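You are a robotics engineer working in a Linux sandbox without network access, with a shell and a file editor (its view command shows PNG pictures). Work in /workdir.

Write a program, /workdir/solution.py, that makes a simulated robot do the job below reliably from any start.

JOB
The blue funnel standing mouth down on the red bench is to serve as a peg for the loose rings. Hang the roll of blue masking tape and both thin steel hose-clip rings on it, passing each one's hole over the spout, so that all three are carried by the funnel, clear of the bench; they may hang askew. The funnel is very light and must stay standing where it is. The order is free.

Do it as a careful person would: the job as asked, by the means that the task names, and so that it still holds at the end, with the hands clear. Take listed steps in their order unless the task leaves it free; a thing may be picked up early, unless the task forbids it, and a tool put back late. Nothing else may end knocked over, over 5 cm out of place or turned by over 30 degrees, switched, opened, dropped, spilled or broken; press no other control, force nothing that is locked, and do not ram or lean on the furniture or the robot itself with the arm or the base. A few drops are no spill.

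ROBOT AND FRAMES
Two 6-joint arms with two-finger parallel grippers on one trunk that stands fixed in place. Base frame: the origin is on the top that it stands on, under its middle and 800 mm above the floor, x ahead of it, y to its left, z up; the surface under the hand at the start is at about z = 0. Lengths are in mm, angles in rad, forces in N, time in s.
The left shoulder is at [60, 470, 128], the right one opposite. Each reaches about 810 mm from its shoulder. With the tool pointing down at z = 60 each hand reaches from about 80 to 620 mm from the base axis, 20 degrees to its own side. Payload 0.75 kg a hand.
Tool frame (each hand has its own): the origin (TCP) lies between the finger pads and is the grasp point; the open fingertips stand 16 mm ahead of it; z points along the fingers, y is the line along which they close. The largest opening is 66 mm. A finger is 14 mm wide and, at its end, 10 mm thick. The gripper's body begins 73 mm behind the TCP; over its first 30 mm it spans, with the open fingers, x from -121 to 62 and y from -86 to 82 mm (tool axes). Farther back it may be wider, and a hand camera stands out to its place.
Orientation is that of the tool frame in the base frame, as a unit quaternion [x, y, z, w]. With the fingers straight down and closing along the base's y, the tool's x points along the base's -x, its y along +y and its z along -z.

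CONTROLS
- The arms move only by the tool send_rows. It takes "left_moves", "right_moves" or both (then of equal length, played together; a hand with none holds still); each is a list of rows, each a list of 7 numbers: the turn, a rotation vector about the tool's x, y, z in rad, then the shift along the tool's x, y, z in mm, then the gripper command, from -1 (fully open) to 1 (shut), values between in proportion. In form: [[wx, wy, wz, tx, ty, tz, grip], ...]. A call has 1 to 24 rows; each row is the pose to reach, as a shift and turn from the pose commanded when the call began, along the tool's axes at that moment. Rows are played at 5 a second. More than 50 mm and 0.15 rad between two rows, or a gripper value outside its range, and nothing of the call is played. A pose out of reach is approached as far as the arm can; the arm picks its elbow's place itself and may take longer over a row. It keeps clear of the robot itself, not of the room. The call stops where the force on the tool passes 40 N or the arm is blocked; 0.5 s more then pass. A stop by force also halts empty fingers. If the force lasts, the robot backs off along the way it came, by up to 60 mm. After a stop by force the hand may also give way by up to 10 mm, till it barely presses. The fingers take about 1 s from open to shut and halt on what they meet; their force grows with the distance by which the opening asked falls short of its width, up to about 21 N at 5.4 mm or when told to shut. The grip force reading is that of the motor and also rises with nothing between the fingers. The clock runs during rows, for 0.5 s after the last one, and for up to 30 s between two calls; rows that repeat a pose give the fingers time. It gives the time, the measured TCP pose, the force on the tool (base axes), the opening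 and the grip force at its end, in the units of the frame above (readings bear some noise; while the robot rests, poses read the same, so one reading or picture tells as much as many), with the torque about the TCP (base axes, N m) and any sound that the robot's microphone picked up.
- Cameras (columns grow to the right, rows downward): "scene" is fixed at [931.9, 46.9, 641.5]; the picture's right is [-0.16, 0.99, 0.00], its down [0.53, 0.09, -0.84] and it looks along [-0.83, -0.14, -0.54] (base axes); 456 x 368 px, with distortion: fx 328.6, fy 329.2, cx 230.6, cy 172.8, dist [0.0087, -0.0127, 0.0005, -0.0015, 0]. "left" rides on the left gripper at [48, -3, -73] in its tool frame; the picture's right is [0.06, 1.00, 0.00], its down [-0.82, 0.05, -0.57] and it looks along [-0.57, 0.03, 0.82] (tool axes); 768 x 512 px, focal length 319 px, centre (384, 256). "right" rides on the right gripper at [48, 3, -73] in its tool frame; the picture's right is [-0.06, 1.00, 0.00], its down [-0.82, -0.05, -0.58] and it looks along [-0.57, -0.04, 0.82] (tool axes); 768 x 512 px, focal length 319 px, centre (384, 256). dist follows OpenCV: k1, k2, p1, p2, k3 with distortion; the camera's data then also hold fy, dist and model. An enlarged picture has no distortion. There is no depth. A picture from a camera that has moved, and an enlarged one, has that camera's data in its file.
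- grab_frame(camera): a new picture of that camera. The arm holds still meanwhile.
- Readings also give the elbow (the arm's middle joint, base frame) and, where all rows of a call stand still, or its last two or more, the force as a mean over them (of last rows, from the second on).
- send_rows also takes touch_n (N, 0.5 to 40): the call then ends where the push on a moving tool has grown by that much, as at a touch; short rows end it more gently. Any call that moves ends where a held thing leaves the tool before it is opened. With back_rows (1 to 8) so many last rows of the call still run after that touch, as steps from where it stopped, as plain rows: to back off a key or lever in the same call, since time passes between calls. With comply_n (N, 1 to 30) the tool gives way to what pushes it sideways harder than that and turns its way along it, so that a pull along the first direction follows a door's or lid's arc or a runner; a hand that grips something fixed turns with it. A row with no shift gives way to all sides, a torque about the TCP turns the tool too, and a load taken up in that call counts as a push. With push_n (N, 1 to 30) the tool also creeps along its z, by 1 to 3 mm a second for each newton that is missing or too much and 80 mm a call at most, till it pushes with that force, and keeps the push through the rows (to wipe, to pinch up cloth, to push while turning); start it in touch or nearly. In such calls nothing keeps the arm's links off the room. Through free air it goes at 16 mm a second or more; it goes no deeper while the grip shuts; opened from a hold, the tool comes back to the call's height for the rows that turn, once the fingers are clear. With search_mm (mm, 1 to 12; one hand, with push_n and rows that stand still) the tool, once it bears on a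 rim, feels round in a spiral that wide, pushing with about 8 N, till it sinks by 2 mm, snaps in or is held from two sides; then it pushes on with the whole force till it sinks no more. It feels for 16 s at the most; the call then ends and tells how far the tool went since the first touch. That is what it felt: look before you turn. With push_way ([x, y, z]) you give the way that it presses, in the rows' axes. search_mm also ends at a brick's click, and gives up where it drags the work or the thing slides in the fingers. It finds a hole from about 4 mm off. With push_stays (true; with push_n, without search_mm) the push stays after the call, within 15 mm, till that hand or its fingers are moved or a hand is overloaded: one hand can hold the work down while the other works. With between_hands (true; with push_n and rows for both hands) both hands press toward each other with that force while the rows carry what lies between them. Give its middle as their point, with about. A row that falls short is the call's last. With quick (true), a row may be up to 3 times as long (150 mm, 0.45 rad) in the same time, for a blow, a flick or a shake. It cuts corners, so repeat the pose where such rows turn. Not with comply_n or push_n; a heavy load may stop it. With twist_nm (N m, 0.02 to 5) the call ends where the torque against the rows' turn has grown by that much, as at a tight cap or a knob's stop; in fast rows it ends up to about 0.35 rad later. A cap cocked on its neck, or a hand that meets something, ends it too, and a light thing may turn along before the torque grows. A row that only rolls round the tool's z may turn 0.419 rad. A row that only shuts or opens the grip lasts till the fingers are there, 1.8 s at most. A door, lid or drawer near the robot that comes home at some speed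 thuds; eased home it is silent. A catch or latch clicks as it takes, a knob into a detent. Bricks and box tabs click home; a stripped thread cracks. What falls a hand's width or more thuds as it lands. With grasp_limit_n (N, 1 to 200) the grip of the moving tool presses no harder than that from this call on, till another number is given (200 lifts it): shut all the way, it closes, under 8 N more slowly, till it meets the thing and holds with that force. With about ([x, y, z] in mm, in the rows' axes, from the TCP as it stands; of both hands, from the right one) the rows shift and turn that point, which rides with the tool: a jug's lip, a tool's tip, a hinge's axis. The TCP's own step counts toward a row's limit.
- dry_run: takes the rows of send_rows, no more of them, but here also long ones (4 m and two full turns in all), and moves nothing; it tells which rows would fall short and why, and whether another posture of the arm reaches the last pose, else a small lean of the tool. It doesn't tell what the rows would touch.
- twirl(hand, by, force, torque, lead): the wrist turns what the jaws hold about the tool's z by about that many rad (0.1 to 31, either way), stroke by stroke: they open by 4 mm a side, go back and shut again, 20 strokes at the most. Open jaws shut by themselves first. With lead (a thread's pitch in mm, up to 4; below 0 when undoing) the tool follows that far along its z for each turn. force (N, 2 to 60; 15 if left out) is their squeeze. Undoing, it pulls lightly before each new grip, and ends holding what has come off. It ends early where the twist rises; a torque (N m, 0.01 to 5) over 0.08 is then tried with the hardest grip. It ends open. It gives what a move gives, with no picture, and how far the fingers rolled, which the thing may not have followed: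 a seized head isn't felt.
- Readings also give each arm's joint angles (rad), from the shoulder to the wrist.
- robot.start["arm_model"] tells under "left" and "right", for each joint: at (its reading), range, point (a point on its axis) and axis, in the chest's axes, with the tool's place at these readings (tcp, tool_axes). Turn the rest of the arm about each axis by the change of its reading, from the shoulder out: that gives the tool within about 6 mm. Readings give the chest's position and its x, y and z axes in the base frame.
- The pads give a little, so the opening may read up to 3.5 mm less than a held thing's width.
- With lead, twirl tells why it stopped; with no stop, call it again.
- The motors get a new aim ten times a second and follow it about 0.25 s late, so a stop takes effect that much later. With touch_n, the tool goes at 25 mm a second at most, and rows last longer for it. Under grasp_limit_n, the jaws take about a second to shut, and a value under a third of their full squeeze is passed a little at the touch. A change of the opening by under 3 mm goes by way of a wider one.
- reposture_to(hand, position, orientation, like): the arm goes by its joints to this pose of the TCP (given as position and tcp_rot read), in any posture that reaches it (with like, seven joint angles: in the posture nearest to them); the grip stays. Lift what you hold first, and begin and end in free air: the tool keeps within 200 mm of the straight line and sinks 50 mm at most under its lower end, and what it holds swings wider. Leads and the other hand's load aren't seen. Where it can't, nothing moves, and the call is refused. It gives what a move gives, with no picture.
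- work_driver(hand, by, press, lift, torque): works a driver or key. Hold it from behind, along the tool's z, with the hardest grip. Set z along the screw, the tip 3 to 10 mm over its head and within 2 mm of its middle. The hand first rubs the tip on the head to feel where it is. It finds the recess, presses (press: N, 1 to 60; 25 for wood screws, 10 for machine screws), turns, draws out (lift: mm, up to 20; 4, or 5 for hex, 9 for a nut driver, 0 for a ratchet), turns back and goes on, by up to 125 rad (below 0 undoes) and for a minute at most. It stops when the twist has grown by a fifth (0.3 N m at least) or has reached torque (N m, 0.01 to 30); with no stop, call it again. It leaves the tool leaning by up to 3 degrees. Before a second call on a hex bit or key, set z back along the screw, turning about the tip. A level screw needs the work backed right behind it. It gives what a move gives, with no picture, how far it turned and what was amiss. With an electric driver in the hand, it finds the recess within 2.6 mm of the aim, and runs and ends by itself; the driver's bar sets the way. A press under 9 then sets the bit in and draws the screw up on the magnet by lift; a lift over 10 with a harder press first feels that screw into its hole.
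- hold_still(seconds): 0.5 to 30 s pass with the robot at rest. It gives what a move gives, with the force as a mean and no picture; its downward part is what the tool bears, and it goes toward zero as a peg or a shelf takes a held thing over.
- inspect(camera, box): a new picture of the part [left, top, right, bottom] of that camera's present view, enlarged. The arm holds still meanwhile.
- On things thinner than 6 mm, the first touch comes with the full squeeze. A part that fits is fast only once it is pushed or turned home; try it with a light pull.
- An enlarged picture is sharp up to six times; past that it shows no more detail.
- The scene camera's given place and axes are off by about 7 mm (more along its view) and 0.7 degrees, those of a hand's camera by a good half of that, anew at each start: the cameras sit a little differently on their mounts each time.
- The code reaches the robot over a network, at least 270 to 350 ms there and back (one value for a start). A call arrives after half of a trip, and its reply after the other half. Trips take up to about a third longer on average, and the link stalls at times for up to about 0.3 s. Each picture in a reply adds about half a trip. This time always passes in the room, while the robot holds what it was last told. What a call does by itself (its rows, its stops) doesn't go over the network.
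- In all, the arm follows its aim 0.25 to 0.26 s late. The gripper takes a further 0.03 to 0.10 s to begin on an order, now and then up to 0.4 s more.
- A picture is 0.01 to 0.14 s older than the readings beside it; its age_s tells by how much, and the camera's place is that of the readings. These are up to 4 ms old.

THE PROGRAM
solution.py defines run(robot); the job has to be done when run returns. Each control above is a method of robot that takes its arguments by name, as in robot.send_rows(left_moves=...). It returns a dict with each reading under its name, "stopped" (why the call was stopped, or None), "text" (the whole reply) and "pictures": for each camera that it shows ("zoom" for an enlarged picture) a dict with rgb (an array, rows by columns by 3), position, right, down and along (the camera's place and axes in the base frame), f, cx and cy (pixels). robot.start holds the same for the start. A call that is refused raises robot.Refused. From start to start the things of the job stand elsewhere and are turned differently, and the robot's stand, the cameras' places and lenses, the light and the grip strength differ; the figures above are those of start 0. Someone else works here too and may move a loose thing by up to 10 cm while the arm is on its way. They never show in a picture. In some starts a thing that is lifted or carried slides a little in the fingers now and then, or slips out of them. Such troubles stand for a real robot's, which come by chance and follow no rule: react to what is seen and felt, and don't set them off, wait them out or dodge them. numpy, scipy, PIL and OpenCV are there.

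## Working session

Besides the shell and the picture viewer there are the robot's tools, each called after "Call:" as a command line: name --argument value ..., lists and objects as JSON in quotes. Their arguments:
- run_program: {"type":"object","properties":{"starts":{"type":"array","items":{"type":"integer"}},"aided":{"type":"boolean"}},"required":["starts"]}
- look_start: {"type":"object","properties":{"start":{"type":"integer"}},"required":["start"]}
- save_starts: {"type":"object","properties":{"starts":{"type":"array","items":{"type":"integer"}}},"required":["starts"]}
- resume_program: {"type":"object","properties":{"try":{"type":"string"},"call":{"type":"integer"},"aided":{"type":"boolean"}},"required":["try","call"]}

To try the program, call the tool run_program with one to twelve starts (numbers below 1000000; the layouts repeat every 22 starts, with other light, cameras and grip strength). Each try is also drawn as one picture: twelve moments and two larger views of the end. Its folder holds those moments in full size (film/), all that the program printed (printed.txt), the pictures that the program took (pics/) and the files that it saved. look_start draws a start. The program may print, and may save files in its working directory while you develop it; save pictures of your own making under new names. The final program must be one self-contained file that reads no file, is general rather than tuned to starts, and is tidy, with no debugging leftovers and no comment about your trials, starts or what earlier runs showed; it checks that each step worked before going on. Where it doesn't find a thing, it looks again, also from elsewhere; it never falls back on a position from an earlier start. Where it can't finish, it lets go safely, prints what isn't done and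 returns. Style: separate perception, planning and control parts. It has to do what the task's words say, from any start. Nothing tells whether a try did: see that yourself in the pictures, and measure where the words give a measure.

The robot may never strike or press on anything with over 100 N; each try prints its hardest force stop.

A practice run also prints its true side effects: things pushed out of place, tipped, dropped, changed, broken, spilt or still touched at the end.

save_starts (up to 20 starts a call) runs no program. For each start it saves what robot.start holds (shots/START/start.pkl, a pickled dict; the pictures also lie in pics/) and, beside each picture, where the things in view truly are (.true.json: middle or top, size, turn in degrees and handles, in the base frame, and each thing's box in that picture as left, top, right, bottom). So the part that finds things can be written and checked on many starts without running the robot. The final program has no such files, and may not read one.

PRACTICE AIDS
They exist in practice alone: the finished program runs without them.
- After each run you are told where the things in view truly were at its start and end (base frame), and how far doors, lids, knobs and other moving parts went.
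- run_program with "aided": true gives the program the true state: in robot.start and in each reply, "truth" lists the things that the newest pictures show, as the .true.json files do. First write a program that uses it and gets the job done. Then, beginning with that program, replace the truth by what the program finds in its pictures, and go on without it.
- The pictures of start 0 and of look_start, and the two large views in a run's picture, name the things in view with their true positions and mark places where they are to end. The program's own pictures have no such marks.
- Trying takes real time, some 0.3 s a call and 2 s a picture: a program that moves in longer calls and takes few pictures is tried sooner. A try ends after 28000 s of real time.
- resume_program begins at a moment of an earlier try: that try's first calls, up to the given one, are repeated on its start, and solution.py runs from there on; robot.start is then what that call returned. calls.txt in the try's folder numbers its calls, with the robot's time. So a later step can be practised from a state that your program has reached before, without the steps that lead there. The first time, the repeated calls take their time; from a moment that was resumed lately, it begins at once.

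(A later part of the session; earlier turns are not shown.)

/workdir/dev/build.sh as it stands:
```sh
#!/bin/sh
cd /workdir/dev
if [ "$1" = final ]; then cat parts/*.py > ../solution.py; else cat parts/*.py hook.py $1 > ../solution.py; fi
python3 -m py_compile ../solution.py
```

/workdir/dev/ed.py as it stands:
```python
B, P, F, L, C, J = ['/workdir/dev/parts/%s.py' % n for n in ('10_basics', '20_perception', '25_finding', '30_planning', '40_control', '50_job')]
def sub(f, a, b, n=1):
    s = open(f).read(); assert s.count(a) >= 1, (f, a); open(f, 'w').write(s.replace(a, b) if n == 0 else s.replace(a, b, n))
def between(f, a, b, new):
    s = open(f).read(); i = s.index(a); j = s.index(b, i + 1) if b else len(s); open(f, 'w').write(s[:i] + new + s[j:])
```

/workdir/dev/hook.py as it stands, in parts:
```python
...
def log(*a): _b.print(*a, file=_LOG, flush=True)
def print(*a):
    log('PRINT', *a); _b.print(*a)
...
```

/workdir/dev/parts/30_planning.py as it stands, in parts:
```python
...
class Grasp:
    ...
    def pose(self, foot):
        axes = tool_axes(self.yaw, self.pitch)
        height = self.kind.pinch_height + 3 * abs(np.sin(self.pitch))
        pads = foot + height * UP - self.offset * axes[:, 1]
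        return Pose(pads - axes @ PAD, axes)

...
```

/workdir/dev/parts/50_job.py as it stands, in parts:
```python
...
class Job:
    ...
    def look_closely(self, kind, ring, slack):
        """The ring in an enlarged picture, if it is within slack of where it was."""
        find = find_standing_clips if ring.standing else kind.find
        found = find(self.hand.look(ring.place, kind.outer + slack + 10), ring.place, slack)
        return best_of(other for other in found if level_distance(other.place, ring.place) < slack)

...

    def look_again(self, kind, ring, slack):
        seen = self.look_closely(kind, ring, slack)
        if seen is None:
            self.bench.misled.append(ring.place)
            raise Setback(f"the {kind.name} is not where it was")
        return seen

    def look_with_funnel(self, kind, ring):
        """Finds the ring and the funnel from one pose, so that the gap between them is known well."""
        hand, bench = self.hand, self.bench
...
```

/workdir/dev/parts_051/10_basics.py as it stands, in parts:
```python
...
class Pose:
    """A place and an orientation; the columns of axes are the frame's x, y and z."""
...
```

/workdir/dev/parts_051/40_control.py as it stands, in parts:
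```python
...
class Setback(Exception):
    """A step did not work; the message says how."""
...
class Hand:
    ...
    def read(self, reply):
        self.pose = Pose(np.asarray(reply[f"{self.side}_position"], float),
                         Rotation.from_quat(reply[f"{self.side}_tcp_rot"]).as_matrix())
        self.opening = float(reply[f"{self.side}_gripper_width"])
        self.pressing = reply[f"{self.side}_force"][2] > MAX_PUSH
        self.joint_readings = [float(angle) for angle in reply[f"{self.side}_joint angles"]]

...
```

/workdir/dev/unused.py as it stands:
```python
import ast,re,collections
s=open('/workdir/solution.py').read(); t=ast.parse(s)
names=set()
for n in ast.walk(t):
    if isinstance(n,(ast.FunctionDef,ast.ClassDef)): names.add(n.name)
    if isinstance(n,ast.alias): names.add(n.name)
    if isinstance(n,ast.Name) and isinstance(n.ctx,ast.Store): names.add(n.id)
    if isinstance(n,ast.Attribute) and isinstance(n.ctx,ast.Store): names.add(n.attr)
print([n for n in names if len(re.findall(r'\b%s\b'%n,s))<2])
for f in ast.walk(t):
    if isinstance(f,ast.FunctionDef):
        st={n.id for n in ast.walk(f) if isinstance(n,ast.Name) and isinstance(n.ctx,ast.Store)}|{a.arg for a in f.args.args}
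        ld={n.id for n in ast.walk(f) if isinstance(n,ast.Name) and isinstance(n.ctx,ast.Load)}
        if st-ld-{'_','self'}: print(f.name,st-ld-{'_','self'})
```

```bash
cd /workdir/runs; for s in 63 107 129; do echo == $s; grep -E "ROUND|truth hose" 053_start$s/log.txt | cut -c1-130 | awk '/truth hose/{t=$0; next} /ROUND pick/{sub(/ *truth hose clip/,"",t); printf "%s | %s -> ", t, $NF; next} {print}' ; done
```

```text
== 63
 [ 107. -120.    6.] t0 [ 44. 185.   6.] t0 | 0.08 -> ROUND held bite 7.6 askew 0.19
 [ 107. -120.    6.] t0 [335. 142.  11.] t17 | 0.16 -> ROUND held bite 7.0 askew 0.27
 [ 107. -120.    6.] t0 [337.  83.  11.] t15 | 0.24 -> ROUND setback the hose clip is not in the fingers
 [ 107. -120.    6.] t0 [339.  86.  11.] t18 | 0.24 -> ROUND held bite 7.5 askew 0.16
 [ 107. -120.    6.] t0 [359.  86.  12.] t19 | 0.34 -> ROUND setback the hose clip is not in the fingers
ROUND lost
== 107
 [ 107. -120.    6.] t0 [ 44. 185.   6.] t0 | 0.07 -> ROUND held bite 6.5 askew 0.16
 [ 107. -120.    6.] t0 [338. 200.  10.] t15 | 0.14 -> ROUND setback the hose clip is not in the fingers
 [ 107. -120.    6.] t0 [324. 218.   6.] t1 | 0.05 -> ROUND held bite 8.4 askew 0.16
 [ 107. -120.    6.] t0 [349. 215.  15.] t22 | 0.29 -> ROUND held bite 7.8 askew 0.15
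 [ 107. -120.    6.] t0 [362. 235.  15.] t22 | 0.18 -> ROUND held bite 6.3 askew 0.18
 [ 107. -120.    6.] t0 [345. 209.  11.] t13 | 0.17 -> ROUND setback the hose clip is not in the fingers
 [ 107. -120.    6.] t0 [328. 235.   6.] t0 | 0.05 -> ROUND held bite 8.2 askew 0.19
 [ 107. -120.    6.] t0 [342. 190.  11.] t17 | 0.23 -> ROUND held bite 5.4 askew 0.16
 [ 107. -120.    6.] t0 [352. 232.  12.] t19 | 0.34 -> ROUND held bite 5.1 askew 0.13
ROUND hung True
== 129
 [ 107. -120.    6.] t0 [ 44. 185.   6.] t0 | 0.05 -> ROUND held bite 6.6 askew 0.02
 [ 107. -120.    6.] t0 [344. 162.  13.] t27 | 0.32 -> ROUND held bite 5.6 askew 0.14
 [ 107. -120.    6.] t0 [338. 156.  12.] t19 | 0.21 -> ROUND held bite 6.6 askew 0.03
 [ 107. -120.    6.] t0 [345. 234.  14.] t24 | 0.38 -> ROUND setback stopped in row 7 (left hand): the held thing left the tool
 [ 107. -120.    6.] t0 [339. 239.   6.] t0 | 0.05 -> ROUND held bite 8.7 askew 0.02
 [ 107. -120.    6.] t0 [338. 121.   6.] t0 | 0.02 -> ROUND held bite 6.3 askew 0.18
 [ 107. -120.    6.] t0 [354. 215.  10.] t16 | 0.26 -> ROUND held bite 6.7 askew 0.16
 [ 107. -120.    6.] t0 [350. 104.  11.] t14 | 0.15 -> ROUND held bite 7.1 askew 0.08
ROUND hung True
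```

```bash
cd /workdir/runs; for s in 63 107; do f=053_start$s/log.txt; for n in $(grep -n "ROUND setback" $f | cut -d: -f1); do echo "== $s $n"; sed -n "$((n-48)),$((n))p" $f | grep -E "choose_grasp y|fit clip|can_close|truth hose|rows" | tail -13 | cut -c1-150; done; done
```

```text
== 63 206
< choose_grasp yaw 0.10 pitch 0.18 off 5 room 16  cpu 1.0
  #74 rows l n=4 d=[ -5.7  -3.6 -12.5] t=200.7 p=[319.6  75.7 135.1] w=65.7 F=[-7. 15. -4.] 
     fit clip s=0.89 at [337.7  81.4   8.9] tilt [-12.6  -0.7] | in tool [  5.2   3.3 127.3] [2.  0.8]
  #76 rows l n=8 d=[ 2.4  3.3 69.1] t=205.9 p=[329.1  75.8  71.4] w=65.7 F=[ 1. -3.  6.] 
     fit clip s=0.90 at [337.7  82.1   7.8] tilt [-13.4   0.2] | in tool [ 2.6  4.8 63.7] [2.8 1.9]
  #78 rows l n=4 d=[ 0.5  0.8 24.7] t=210.3 p=[333.6  77.5  46.9] w=65.7 F=[ 0. -2.  4.] 
     fit clip s=0.91 at [337.5  82.6   7.7] tilt [-13.4   0. ] | in tool [ 2.9  4.1 39.1] [3.1 1.7]
  #80 rows l n=4 d=[ 0.8 -0.1 21.8] t=214.6 p=[337.3  78.3  25.4] w=65.7 F=[ 0. -2.  5.] 
     fit clip s=0.92 at [337.6  82.7   7.1] tilt [-13.7  -0. ] | in tool [ 2.6  4.3 17.7] [3.6 1.5]
     can_close off -0.6 -0.5 0.7
  #82 rows l n=3 d=[0. 0. 0.] t=219.0 p=[337.6  78.5  24.1] w=50.0 F=[ 2. -3.  7.] 
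  #83 rows l n=7 d=[ -4.2  -4.7 -50.8] t=221.3 p=[331.7  78.7  54.6] w=30.5 F=[-0.  1. -8.] 
      truth hose clip [ 107. -120.    6.] t0 [339.  86.  11.] t18
== 63 316
  #120 rows l n=18 d=[ 29.2 -21.6  -9.9] t=318.9 p=[370.4 108.5 137.9] w=65.9 F=[ 2. -2.  6.] 
     fit clip s=0.90 at [357.2  83.    9.1] tilt [17.7  5.9] | in tool [ -8.8  -5.4 131.2] [ 1.9 14.9]
  #122 rows l n=9 d=[-22.8   0.2  65.1] t=324.3 p=[361.2  83.7  71.5] w=65.9 F=[-10.  13.  -1.] 
     fit clip s=0.91 at [356.7  84.4   8. ] tilt [18.6  5.4] | in tool [ 0.2 -6.  63.3] [ 9.7 17.5]
  #124 rows l n=4 d=[ 2.1 -6.6 28.6] t=328.5 p=[358.   83.3  47.6] w=65.9 F=[ 3. -3.  5.] 
     fit clip s=0.88 at [356.4  84.8   7.5] tilt [18.7  5.4] | in tool [ 1.8 -2.  39.6] [ 9.3 16.9]
  #126 rows l n=4 d=[ 0.8 -0.1 23. ] t=333.1 p=[357.6  83.   25.8] w=65.9 F=[ 2. -3.  8.] 
     fit clip s=0.92 at [356.3  85.1   7.5] tilt [18.8  5.4] | in tool [ 2.8 -2.3 18.1] [ 9.2 17.1]
     can_close off -1.4 -0.2 -0.5
  #128 rows l n=3 d=[0. 0. 0.] t=337.6 p=[358.1  82.8  25.2] w=30.1 F=[ 4. -6.  8.] 
      truth hose clip [ 107. -120.    6.] t0 [373.  76.  19.] t80
  #129 rows l n=7 d=[ -3.8   3.5 -54.5] t=339.9 p=[357.8  82.6  56.8] w=30.1 F=[ 1. -0. -6.] 
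      truth hose clip [ 107. -120.    6.] t0 [373.  76.  19.] t82
== 107 165
      truth hose clip [ 107. -120.    6.] t0 [333. 200.  10.] t14
  #59 rows l n=2 d=[-0.6  4.5  8.7] t=149.2 p=[336.  196.3  27.5] w=66.2 F=[ 6. -4.  8.] 
      truth hose clip [ 107. -120.    6.] t0 [331. 201.   9.] t13
  #60 rows l n=2 d=[-5.  -1.3 -1.1] t=150.4 p=[337.3 195.8  26.4] w=66.2 F=[-6. 10.  4.] 
      truth hose clip [ 107. -120.    6.] t0 [330. 201.   9.] t10
     fit clip s=0.90 at [330.7 201.    4.7] tilt [-8.5  0.7] | in tool [ 8.8 -0.1 21.4] [ 6.8 -4.1]
  #62 rows l n=3 d=[ 7.8 -2.3 -8.2] t=153.8 p=[330.3 197.2  26.7] w=66.2 F=[10. -9.  1.] 
      truth hose clip [ 107. -120.    6.] t0 [329. 202.   6.] t0
  #63 rows l n=2 d=[ 5.7 -1.5  8.5] t=155.0 p=[328.6 197.4  26.2] w=66.2 F=[ 4. -0.  5.] 
     can_close off -0.7 -1.0 -3.5
  #64 rows l n=3 d=[0. 0. 0.] t=156.9 p=[328.2 198.8  26.1] w=30.5 F=[3. 2. 6.] 
      truth hose clip [ 107. -120.    6.] t0 [324. 218.   6.] t1
  #65 rows l n=7 d=[ -7.6  -1.  -49.2] t=159.1 p=[320.6 196.7  59.6] w=30.0 F=[-0.  1. -8.] 
== 107 415
     fit clip s=0.90 at [343.1 209.9   6.7] tilt [-10.7   9.1] | in tool [ 4.7 -1.6 18.2] [13.6  1.5]
  #161 rows l n=2 d=[  0.6  -1.8 -12.1] t=400.7 p=[344.9 208.1  27.6] w=66.2 F=[12. -9.  1.] 
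  #162 rows l n=2 d=[ 2.8  3.4 10. ] t=401.9 p=[344.4 210.1  25.9] w=65.5 F=[ 6. -6.  7.] 
      truth hose clip [ 107. -120.    6.] t0 [341. 214.  11.] t13
     fit clip s=0.90 at [339.4 213.4   6.3] tilt [-9.9  9.5] | in tool [ 5.7 -0.8 19.5] [13.3  2.4]
  #164 rows l n=2 d=[ 1.1 -0.1 -9.4] t=405.4 p=[342.  211.5  27.5] w=66.1 F=[ 11. -10.   2.] 
      truth hose clip [ 107. -120.    6.] t0 [339. 216.   6.] t0
  #165 rows l n=2 d=[4.1 2.3 9.9] t=406.6 p=[341.7 213.8  24.9] w=65.6 F=[ 9. -8.  9.] 
      truth hose clip [ 107. -120.    6.] t0 [336. 217.   6.] t0
     can_close off -0.8 -1.4 -0.8
  #166 rows l n=3 d=[0. 0. 0.] t=408.4 p=[344.8 217.9  24.7] w=30.6 F=[7. 0. 8.] 
      truth hose clip [ 107. -120.    6.] t0 [328. 235.   6.] t0
  #167 rows l n=7 d=[ -8.1  -1.9 -50.5] t=410.7 p=[341.  213.4  58.3] w=29.8 F=[ 0.  1. -8.] 
```

```bash
cd /workdir/runs; f=053_start63/log.txt; sed -n "262,296p" $f | grep -v "err " | cut -c1-150
```

```text
      truth hose clip [ 107. -120.    6.] t0 [357.  80. 123.] t11
  #107 rows l n=9 d=[-2.1  5.8 95.8] t=283.6 p=[352.6  82.8  60.2] w=48.4 F=[ 2. -2.  5.] 
      truth hose clip [ 107. -120.    6.] t0 [354.  87.  46.] t12
  #108 rows l n=6 d=[ 2.2 -2.3 31.8] t=285.6 p=[347.8  82.7  30.2] w=48.4 F=[ 2. -1.  8.] 
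      truth hose clip [ 107. -120.    6.] t0 [349.  87.  17.] t11
> let_go
  #109 rows l n=3 d=[0. 0. 0.] t=287.3 p=[346.6  82.2  28.4] w=65.9 F=[ 3. -2.  5.] 
      truth hose clip [ 107. -120.    6.] t0 [359.  86.  12.] t19
  #110 rows l n=13 d=[  -1.5    0.  -108.8] t=290.8 p=[355.2  80.  113.4] w=65.9 F=[ 1. -1. -8.] 
  #111 rows l n=8 d=[  5.6  -0.7 -68.2] t=293.3 p=[357.2  80.6 200.8] w=65.9 F=[-14.  19. -10.] 
< let_go  cpu 0.1
  #112 rows l n=12 d=[23.5 15.4 -5.8] t=296.6 p=[339.9  98.4 197.4] w=65.9 F=[ 13. -16.   6.] 
  #113 look 42 
     fit clip s=0.82 at [357.2  81.2   8.7] tilt [18.   5.6] | in tool [-24.6   1.3 188.3] [-6.1 18.2]
ROUND pick [357.2  81.2   8.7] tilt 0.34
> pick hose clip 
> choose_grasp hose clip 
< choose_grasp yaw -2.57 pitch 0.00 off -4 room 16  cpu 0.9
  #115 rows l n=24 d=[-29.    0.5  53.1] t=307.8 p=[356.6  74.5 143.7] w=65.9 F=[ 13. -18.   3.] 
  #116 rows l n=2 d=[ 0.3 -0.3 33.3] t=309.1 p=[356.1  74.7 124.7] w=65.9 F=[ 3. -5.  5.] 
  #117 look 43 
  #118 look 44 zoom
     fit clip s=0.93 at [357.8  82.3   8.2] tilt [3.  7.2] | in tool [  6.1  -6.4 115.9] [ 6.3 -4.5]
> choose_grasp hose clip 
< choose_grasp yaw -1.79 pitch 0.00 off 0 room 16  cpu 1.0
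  #120 rows l n=18 d=[ 29.2 -21.6  -9.9] t=318.9 p=[370.4 108.5 137.9] w=65.9 F=[ 2. -2.  6.] 
  #121 look 45 zoom
```

```bash
cd /workdir/dev; cat > /tmp/e.py <<'E'
from ed import *
sub(J,'''    def look_again(self, kind, ring, slack):
        seen = self.look_closely(kind, ring, slack)
        if seen is None:
            self.bench.misled.append(ring.place)
            raise Setback(f"the {kind.name} is not where it was")
        return seen
''','''    def look_again(self, kind, ring, slack):
        """A ring that leans toward the camera can seem more level than it is, so it keeps its known lean."""
        seen = self.look_closely(kind, ring, slack)
        if seen is None:
            self.bench.misled.append(ring.place)
            raise Setback(f"the {kind.name} is not where it was")
        flattened = ring.leaning and seen.tilt < ring.tilt - 0.1
        return replace(seen, pose=Pose(seen.place, ring.pose.axes)) if flattened else seen
''')
E
PYTHONPATH=. python3 /tmp/e.py; ./build.sh
```

```text
(no output)
```

Call:
run_program --starts '[129,131]' --aided true

```text
start 129: the program ran to its end; ended at 362 s after 136 calls; force stops 0; side effects: none; picture: runs/054_start129/film.png
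truly, at the start (base frame, mm): masking tape middle [254.0, 253.0, 13.0], turned 153.0 degrees; funnel middle [177.0, 81.0, 63.0], turned -169.0 degrees; hose clip middle [107.0, -120.0, 6.0], turned -21.0 degrees; hose clip middle [44.0, 185.0, 6.0], turned 68.0 degrees; tin of brake grease middle [515.0, -430.0, 15.0], turned -80.0 degrees; pink shop rag middle [404.0, -605.0, 14.0]; caliper guide pin middle [435.0, -329.0, 7.0], turned -99.0 degrees; measuring jug middle [605.0, -525.0, 73.0], turned -20.0 degrees; blue C-clamp middle [307.0, -318.0, 13.0], turned -88.0 degrees; spray button middle [441.0, 523.0, 214.0], slid to -0.0 (shut 0.0, open 3.0); brake fluid bottle middle [650.0, -385.0, 112.0], turned -82.0 degrees; rusty worn brake pad middle [200.0, -305.0, 5.0], turned -82.0 degrees; steel parts dish middle [530.0, -240.0, 21.0], turned -90.0 degrees; caliper guide pin middle [410.0, -199.0, 7.0], turned -84.0 degrees; old dirty brake caliper bleed screw middle [333.0, 402.0, 39.0], turned to 0.0 degrees (shut 0.0, open 90.0); old dirty brake caliper right sleeve middle [285.0, 379.0, 35.0], slid to 0.0 (shut 0.0, open 58.0)
truly, at the end (base frame, mm): masking tape middle [189.0, 84.0, 45.0], turned 100.0 degrees; funnel middle [180.0, 81.0, 63.0], turned -169.0 degrees; hose clip middle [183.0, 87.0, 75.0], turned -105.0 degrees; hose clip middle [198.0, 76.0, 66.0], turned 39.0 degrees; old dirty brake caliper bleed screw middle [333.0, 402.0, 39.0], turned to 0.0 degrees (shut 0.0, open 90.0); old dirty brake caliper right sleeve middle [285.0, 379.0, 35.0], slid to 0.0 (shut 0.0, open 58.0); brake cleaner can middle [441.0, 523.0, 103.0], turned -160.0 degrees; old dirty brake caliper piston middle [263.0, 429.0, 37.0], slid to 8.4 (shut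 0.0, open 16.0); old dirty brake caliper left sleeve middle [292.0, 476.0, 35.0], slid to 0.0 (shut 0.0, open 58.0); old dirty brake caliper middle [264.0, 429.0, 36.0], turned -94.0 degrees; clean new outer brake pad middle [442.0, 407.0, 41.0], turned -110.0 degrees; C-clamp foot middle [274.0, -371.0, 13.0], slid to 0.0 (shut 0.0, open 118.0); blue C-clamp middle [307.0, -318.0, 13.0], turned -88.0 degrees; C-clamp screw middle [278.0, -477.0, 13.0], turned to 0.0 degrees (shut 0.0, open 16920.0); caliper guide pin middle [435.0, -329.0, 7.0], turned -99.0 degrees; grey-brown brake caliper middle [504.0, 384.0, 36.0], turned -110.0 degrees
truly, parts that move: spray button slides from 0 (shut) to 3 (open) mm: -0 at the start, -0 to -0 on the way, -0 at the end; old dirty brake caliper bleed screw turns from 0 (shut) to 90 (open) degrees: 0 at the start, 0 to 0 on the way, 0 at the end; old dirty brake caliper right sleeve slides from 0 (shut) to 58 (open) mm: 0 at the start, 0 to 0 on the way, 0 at the end; old dirty brake caliper piston slides from 0 (shut) to 16 (open) mm: 8.4 at the start, 8.4 to 8.4 on the way, 8.4 at the end; old dirty brake caliper left sleeve slides from 0 (shut) to 58 (open) mm: 0 at the start, 0 to 0 on the way, 0 at the end; C-clamp screw turns from 0 (shut) to 16920 (open) degrees: 0 at the start, 0 to 0 on the way, 0 at the end; C-clamp foot slides from 0 (shut) to 118 (open) mm: 0 at the start, 0 to 0 on the way, 0 at the end; old rusty brake caliper left sleeve slides from 0 (shut) to 58 (open) mm: 0 at the start, 0 to 0 on the way, 0 at the end
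Done: roll of tape, 1 of 1 seen hanging on the funnel.
Done: hose clip, 2 of 2 seen hanging on the funnel.

start 131: the program ran to its end; ended at 463 s after 190 calls; force stops 0; side effects: none; picture: runs/054_start131/film.png
truly, at the start (base frame, mm): masking tape middle [271.0, 427.0, 13.0], turned -164.0 degrees; funnel middle [206.0, 249.0, 63.0], turned 33.0 degrees; hose clip middle [24.0, 163.0, 6.0], turned 140.0 degrees; hose clip middle [60.0, 370.0, 6.0], turned -73.0 degrees; pink shop rag middle [404.0, -405.0, 14.0]; wire brush middle [305.0, -515.0, 20.0], turned -86.0 degrees; parts scale tare button middle [489.0, -555.0, 19.0], slid to -0.0 (shut 0.0, open 2.0); grease brush middle [410.0, -610.0, 5.0], turned -82.0 degrees; parts scale middle [575.0, -500.0, 9.0], turned -90.0 degrees; vernier gauge middle [207.0, -501.0, 3.0], turned -87.0 degrees; vernier slider middle [213.0, -455.0, 4.0], slid to 30.0 (shut 0.0, open 150.0); measuring jug middle [605.0, -325.0, 73.0], turned -20.0 degrees; old dirty brake caliper right sleeve middle [285.0, 579.0, 35.0], slid to 0.0 (shut 0.0, open 58.0); C-clamp screw middle [278.0, -277.0, 13.0], turned to 0.0 degrees (shut 0.0, open 16920.0); old dirty brake caliper bleed screw middle [333.0, 602.0, 39.0], turned to 0.0 degrees (shut 0.0, open 90.0); old dirty brake caliper piston middle [263.0, 629.0, 37.0], slid to 8.4 (shut 0.0, open 16.0)
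truly, at the end (base frame, mm): masking tape middle [201.0, 246.0, 45.0], turned -147.0 degrees; funnel middle [207.0, 248.0, 63.0], turned 34.0 degrees; hose clip middle [191.0, 250.0, 65.0], turned -129.0 degrees; hose clip middle [207.0, 240.0, 74.0], turned 59.0 degrees; pink shop rag middle [404.0, -405.0, 14.0]; wire brush middle [305.0, -515.0, 20.0], turned -86.0 degrees; parts scale tare button middle [489.0, -555.0, 19.0], slid to -0.0 (shut 0.0, open 2.0); grease brush middle [410.0, -610.0, 5.0], turned -82.0 degrees; parts scale middle [575.0, -500.0, 9.0], turned -90.0 degrees; vernier gauge middle [207.0, -501.0, 3.0], turned -87.0 degrees; vernier slider middle [213.0, -455.0, 4.0], slid to 30.0 (shut 0.0, open 150.0); measuring jug middle [605.0, -325.0, 73.0], turned -20.0 degrees; C-clamp screw middle [278.0, -277.0, 13.0], turned to 0.0 degrees (shut 0.0, open 16920.0); tin of brake grease middle [515.0, -230.0, 15.0], turned -80.0 degrees; black charger clamp middle [497.0, 446.0, 12.0], turned 56.0 degrees; old dirty brake caliper bleed screw middle [333.0, 602.0, 39.0], turned to 0.0 degrees (shut 0.0, open 90.0)
truly, parts that move: parts scale tare button slides from 0 (shut) to 2 (open) mm: -0 at the start, -0 to -0 on the way, -0 at the end; vernier slider slides from 0 (shut) to 150 (open) mm: 30 at the start, 30 to 30 on the way, 30 at the end; old dirty brake caliper right sleeve slides from 0 (shut) to 58 (open) mm: 0 at the start, 0 to 0 on the way, 0 at the end; C-clamp screw turns from 0 (shut) to 16920 (open) degrees: 0 at the start, 0 to 0 on the way, 0 at the end; old dirty brake caliper bleed screw turns from 0 (shut) to 90 (open) degrees: 0 at the start, 0 to 0 on the way, 0 at the end; old dirty brake caliper piston slides from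 0 (shut) to 16 (open) mm: 8.4 at the start, 8.4 to 8.4 on the way, 8.4 at the end; old rusty brake caliper piston slides from 0 (shut) to 16 (open) mm: 8.4 at the start, 8.4 to 8.4 on the way, 8.4 at the end; old rusty brake caliper left sleeve slides from 0 (shut) to 58 (open) mm: 0 at the start, 0 to 0 on the way, 0 at the end
Trying again: the hose clip is held only by its edge.
Trying again: the roll of tape is not where it was.
Trying again: the hose clip is not where it was.
Done: roll of tape, 1 of 1 seen hanging on the funnel.
Done: hose clip, 2 of 2 seen hanging on the funnel.
```

```bash
cd /workdir/runs; f=054_start129/log.txt; n=$(grep -n "< pick" $f | head -1 | cut -d: -f1); sed -n "$((n-8)),$((n+75))p" $f | grep -v "err \|look" | cut -c1-150 | head -60; grep "truth hose" 054_start131/log.txt | head -5
```

```text
     can_close off 1.1 0.1 -0.6
  #28 rows l n=3 d=[0. 0. 0.] t=65.8 p=[213.6 220.2  26.8] w=17.5 F=[ 0. -0.  6.] 
      truth masking tape [255. 251.  13.] t0
  #29 rows l n=7 d=[ -5.5  -0.8 -45.1] t=68.0 p=[212.8 221.2  60.5] w=17.5 F=[  0.   1. -10.] 
      truth masking tape [254. 252.  46.] t0
     fit held s=0.22 at [254.  243.7  33.9] tilt [-0.1  1.7] | in tool [-1.  46.6 26.4] [-0.3  0.5]
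< pick  cpu 7.3
> carry_to_spout
  #32 rows l n=21 d=[-142.8 -122.3 -113.4] t=76.3 p=[184.5  38.4 192.1] w=17.2 F=[ 1. -4.  5.] 
      truth masking tape [234.  28. 183.] t9
     fit held s=0.23 at [232.1  20.7 172.8] tilt [-7.9  1.7] | in tool [-1.7 46.6 26.6] [-0.3  0.5]
     fit spout at [186.   77.1 120.1] | in tool [ 37.5 -21.8  70.1]
< carry_to_spout  cpu 2.5
> close_in  
  #34 rows l n=9 d=[ 39.4 -65.7  -5.3] t=81.4 p=[134.3  95.6 186.6] w=17.4 F=[ 1. -6.  5.] 
      truth masking tape [184.  86. 177.] t8
  #35 rows l n=4 d=[ 1.  -0.4 24.8] t=83.1 p=[136.   95.8 165.5] w=17.3 F=[ 1. -2.  5.] 
      truth masking tape [186.  86. 156.] t9
     fit held s=0.24 at [183.8  77.7 145.9] tilt [-7.8  1.7] | in tool [-1.8 46.6 26.6] [-0.3  0.5]
     fit spout at [182.9  73.7 125.7] | in tool [-6.1 44.  46.6]
  #37 rows l n=7 d=[ -5.   -1.6 -19.8] t=87.7 p=[131.3  92.4 182.8] w=17.3 F=[ 1. -4.  6.] 
      truth masking tape [181.  83. 174.] t8
  #38 rows l n=6 d=[ 0.8 -2.3 24.9] t=89.8 p=[131.1  92.8 158.5] w=17.3 F=[-1. -2.  5.] 
      truth masking tape [181.  83. 149.] t8
  #39 rows l n=2 d=[ -2.4   4.2 -13.4] t=91.1 p=[132.1  91.5 158.9] w=17.3 F=[ 0. -4. -3.] 
< close_in  cpu 1.9
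  #40 rows l n=8 d=[ 6.3 -7.7 57.1] t=93.5 p=[135.7  93.  115.4] w=17.3 F=[-0. -2.  6.] 
      truth masking tape [186.  84. 107.] t9
  #41 rows l n=2 d=[-6.1 -1.1 -5.3] t=94.8 p=[133.3  91.9 115.2] w=17.3 F=[-1. 10. -2.] 
      truth masking tape [184.  83. 106.] t9
     fit held s=0.24 at [180.7  73.9  96.1] tilt [-7.8  2. ] | in tool [-1.8 46.6 26.6] [-0.3  0.5]
  #43 rows l n=11 d=[ 6.5 -7.8 57.3] t=101.0 p=[134.7  93.3  62.5] w=16.3 F=[-1. -3.  5.] 
      truth masking tape [185.  83.  53.] t9
> let_go
  #44 rows l n=3 d=[0. 0. 0.] t=102.7 p=[135.3  93.6  61.8] w=26.3 F=[-0.  6.  2.] 
      truth funnel [181.  81.  63.] t0
      truth masking tape [189.  84.  45.] t3
  #45 rows l n=13 d=[  -1.7    1.1 -100.9] t=106.2 p=[122.2  96.5 147.3] w=26.3 F=[ 1.  0. -8.] 
  #46 rows l n=5 d=[  0.6   6.8 -52.3] t=108.0 p=[120.9  97.  201.2] w=26.3 F=[ 0.  0. -7.] 
  #47 rows l n=3 d=[0. 0. 0.] t=109.9 p=[120.5  97.5 201.8] w=66.0 F=[ 0.  1. -8.] 
< let_go  cpu 0.1
> inspect_funnel roll of tape
  #48 rows l n=12 d=[ 0.7 68.9  5.5] t=113.2 p=[185.5  77.7 217.3] w=66.0 F=[-5. 16. -8.] 
     fit spout at [186.8  76.7 126.6] | in tool [-13.9   0.8  89.7]
< inspect_funnel True cpu 3.4
> pick hose clip 
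> choose_grasp hose clip 
< choose_grasp yaw -0.47 pitch 0.00 off 0 room 16  cpu 1.4
  #51 rows l n=16 d=[ 133.3 -112.4  115. ] t=124.9 p=[ 32.4 182.8 127.3] w=66.0 F=[-1. -1.  7.] 
     fit clip s=0.92 at [ 33.3 179.4   4.8] tilt [-0.8  1.7] | in tool [ -2.   -2.9 122.2] [1.6 1. ]
> choose_grasp hose clip 
< choose_grasp yaw -0.47 pitch 0.00 off 0 room 16  cpu 1.3
  #55 rows l n=2 d=[ 0.8  4.  -9.6] t=130.2 p=[ 34.3 185.8 129.4] w=66.0 F=[ -1. -12.  -0.] 
     fit clip s=0.91 at [ 33.2 179.7   5. ] tilt [-0.5  1.8] | in tool [  2.4  -5.7 124.4] [-0.4  1.2]
  #57 rows l n=8 d=[ 1.7  1.3 69.4] t=133.9 p=[ 34.7 183.9  67. ] w=66.0 F=[-1. -2.  6.] 
     fit clip s=0.92 at [ 33.8 180.3   4.3] tilt [-0.7  2.4] | in tool [ 1.3 -2.7 62.5] [0.2 0.9]
  #59 rows l n=4 d=[-0.   0.2 23.9] t=138.3 p=[ 34.3 183.3  43.3] w=66.0 F=[-0. -2.  7.] 
      truth hose clip [ 24. 163.   6.] t0 [ 60. 370.   6.] t0
      truth hose clip [ 24. 163.   6.] t0 [ 64. 372.   6.] t0
      truth hose clip [ 24. 163.   6.] t0 [ 72. 372.   6.] t0
      truth hose clip [ 24. 163.   6.] t0 [ 75. 328.  31.] t0
      truth hose clip [ 24. 163.   6.] t0 [ 54. 209.  92.] t3
```

```bash
cd /workdir/runs; ls 054_start129/pics | grep png | sed -n 14,24p | tr '\n' ' '; python3 - <<'E'
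import cv2,glob,numpy as np
def row(d,ns): 
    o=[]
    for f in ns:
        im=cv2.resize(cv2.imread(f),(450,300)); cv2.putText(im,f[:12]+' '+f.split('/')[-1],(5,20),0,0.55,(0,255,255),2); o.append(im)
    return np.hstack(o)
a=[glob.glob('051_start129/pics/%03d_*.png'%n)[0] for n in (39,44,48,55)]
fs=sorted(glob.glob('054_start129/pics/*.png')); i=[k for k,f in enumerate(fs) if f.endswith('_left.png') and int(f.split('/')[-1][:3])>30][0]
cv2.imwrite('/workdir/m0.png',np.vstack([row(0,a),row(0,fs[i-1:i+3])]))
E
```

```text
031_zoom.png 033_zoom.png 035_zoom.png 039_zoom.png 043_left.png 048_zoom.png 055_zoom.png 065_zoom.png 069_left.png 070_zoom.png 074_zoom.png 
```

View /workdir/m0.png

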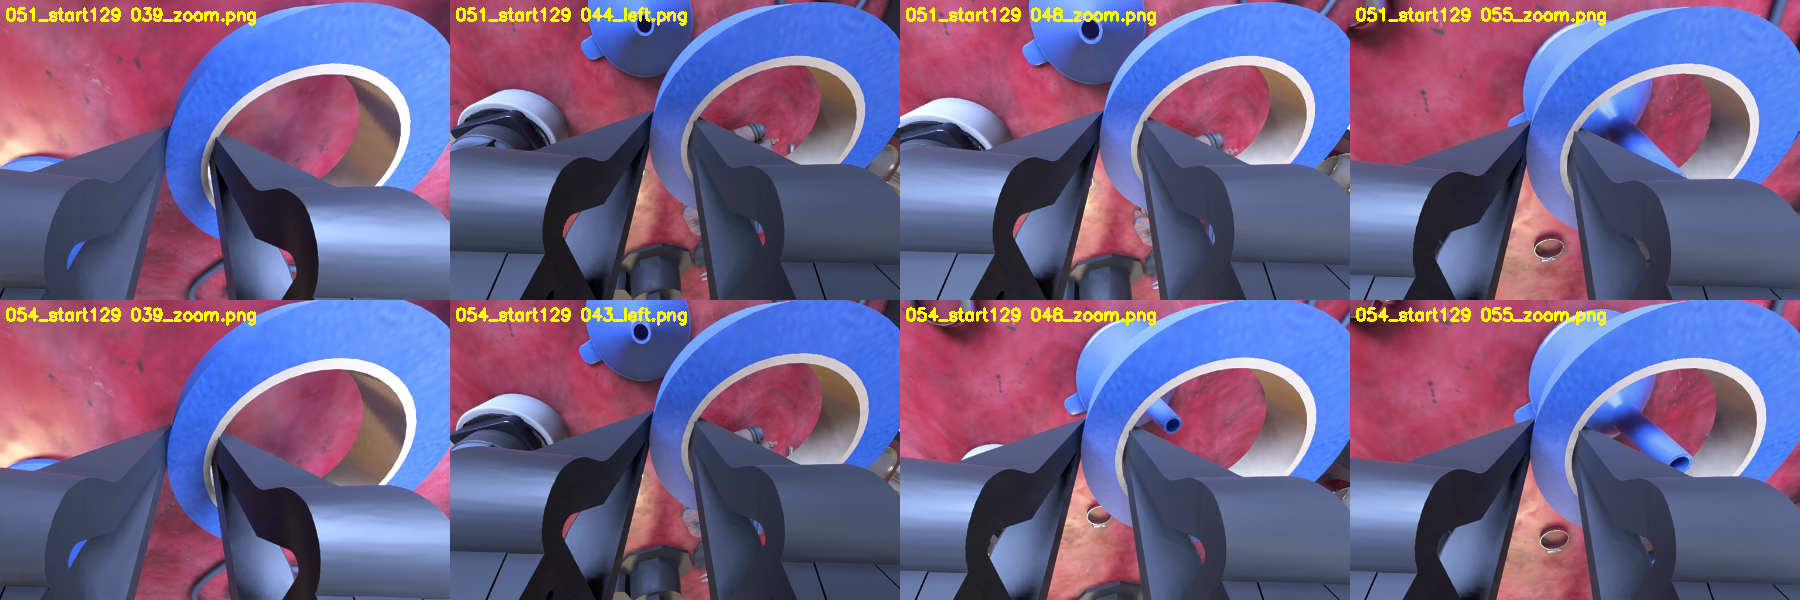

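```bash
cd /workdir/dev; cat > fshift.py <<'E'
import re,glob,numpy as np
R=[]
for f in sorted(glob.glob('/workdir/runs/0[45]*/log.txt')):
    L=open(f).read().split('\n'); F=None; i=0; kind=None
    cur=None
    for l in L:
        m=re.match(r'\s+truth funnel \[(.*?)\]',l)
        if m: F=np.array(list(map(float,m[1].split())))
        m=re.match(r'> pick (\w+)',l)
        if m: kind=m[1]
        if l.startswith('> close_in'): cur=dict(F0=F,ph=0,held=None,off=None,last=None,kind=kind)
        if cur is None: continue
        m=re.match(r'\s+fit held .* at \[(.*?)\] tilt',l)
        if m: cur['held']=np.array(list(map(float,m[1].split())))
        m=re.match(r'\s+fit spout at \[(.*?)\]',l)
        if m and cur['ph']<2:
            d=np.hypot(*(np.array(list(map(float,m[1].split())))-cur['held'])[:2])
            cur['off' if cur['ph']==0 else 'last']=d
        if l.startswith('< close_in'): cur['ph']=1
        if l.startswith('> let_go'): cur['ph']=2
        if l.startswith('< let_go'):
            if cur['off'] is not None and F is not None and cur['F0'] is not None: R.append((cur['kind']=='roll',cur['off'],cur['last'] is not None,np.hypot(*(F-cur['F0'])[:2])))
            cur=None
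R=np.array(R,float); np.set_printoptions(precision=1,suppress=True)
for k in (1,0):
  for name,sel in (('near',R[:,1]<25),('side',R[:,1]>=25)):
    for seen in (1,0):
        S=R[(R[:,0]==k)&sel&(R[:,2]==seen)]
        if len(S): print('tape' if k else 'clip',name,'final look' if seen else 'no final look',len(S),'shift mean %.1f'%S[:,3].mean(),np.sort(S[:,3])[-5:])
E
python3 fshift.py
```

```text
tape near final look 7 shift mean 2.5 [2.2 2.8 3.2 4.  5.1]
tape near no final look 24 shift mean 2.4 [4.1 4.5 5.1 6.1 8.1]
tape side final look 1 shift mean 0.0 [0.]
tape side no final look 6 shift mean 2.1 [0.  0.  2.  5.  5.4]
clip near final look 21 shift mean 0.0 [0. 0. 0. 0. 0.]
clip side final look 60 shift mean 0.0 [0. 0. 0. 0. 0.]
clip side no final look 1 shift mean 0.0 [0.]
```

```bash
cd /workdir/dev; ./build.sh final; python3 unused.py; awk 'length>120' ../solution.py; diff -r parts_051 parts | grep '^[<>]' | grep '^>' | cut -c1-130; md5sum ../solution.py; wc -l ../solution.py; cp -r parts parts_055
```

```text
['__matmul__', 'numpy']
clip_outlines {'eye'}
hung_clip_outlines {'eye'}
>     def tilt(self):
>         return angle_between(self.axis, UP)
> 
>     @property
>     def leaning(self):
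>         """Whether it is tilted more than the hand's own error can make it seem to be."""
>         return self.tilt > 0.17
> 
>     @property
>     def standing(self):
>         return self.tilt > 0.7
>     """One that lies askew, as it does across a lead, has to show clearly."""
>     return abs(sighting.place[2]) < 30 and not sighting.standing and (sighting.tilt < 0.25 or sighting.support > 0.55)
> def fit_clip(view, place):
>     """The clip that shows where a level one at this place would. If that fits only in part, it may be leaning."""
>     top = place + CLIP_HEIGHT * UP
> 
>     def best_fit(depths, leans, least):
>         guesses = (Pose(top + depth * unit(top - view.camera.place), turn(lean)) @ upright(-CLIP_HEIGHT * UP)
>                    for depth, lean in product(depths, leans))
>         fits = (fit_outlines(view, clip_outlines, guess, (3, 2, 1, 1), (30, 30, 12), 0.06) for guess in guesses)
>         return best_of(filter(lies_on_bench, fits), least)
> 
>     clip = best_fit((0, -12, 12), [np.zeros(3)], 0.3)
>     if clip and clip.support < 0.7:
>         return best_fit([0], 0.4 * heading(full_turn(6)), clip.support + 0.2) or clip
>     return clip
> 
> 
>     clips = filter(None, (fit_clip(view, place) for place in clip_candidates(view, middle, half_width)))
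>     return [replace(clip, housing=find_housing(view, clip.pose)) for clip in clips]
> def hand_lean(ring):
>     """The turn that the hand's own error gives to what it sees; only a level ring shows it."""
>     return np.eye(3) if ring.leaning else turn_between(UP, ring.axis)
> 
> 
>     """Where a point seen from the tool lies without the hand's lean."""
>     return tool.place + (point - tool.place) @ hand_lean(ring)
>     return replace(ring, pose=Pose(trued(tool, ring, ring.place), hand_lean(ring).T @ ring.pose.axes))
>         rise = self.kind.pinch_height * UP
>         goal = self.pose(trued(tool, ring, ring.pose.to_base(rise)) - rise)
>         return Pose(goal.place, hand_lean(ring) @ goal.axes)
>     """The ways to take this ring off the bench, as (cost, grasp). One that leans is best
>     taken across its slope, with the fingers along its axis."""
>     foot, slope, ranked = ring.place * FLAT, ring.axis * ring.leaning, []
>         cost = (2.5 * (pitch + slope @ heading(yaw)) ** 2 + 60 * (slope @ heading(yaw + np.pi / 2)) ** 2
>                 + min(abs(across) / 0.7, 1.0) ** 4)
>         least = min(0.65 + 0.1 * doubts, 0.85) if ring.standing else min(0.42 + 0.04 * doubts, 0.5)
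>         possible = not ring.standing or any(level_distance(place, ring.place) < 200 for place in self.losses)
>         find = find_standing_clips if ring.standing else kind.find
>         """A ring that leans toward the camera can seem more level than it is, so it keeps its known lean."""
>         flattened = ring.leaning and seen.tilt < ring.tilt - 0.1
>         return replace(seen, pose=Pose(seen.place, ring.pose.axes)) if flattened else seen
>         if ring.standing:
88bb80bd730a4dd148fd2ada33c8e1d5  ../solution.py
1852 ../solution.py
```

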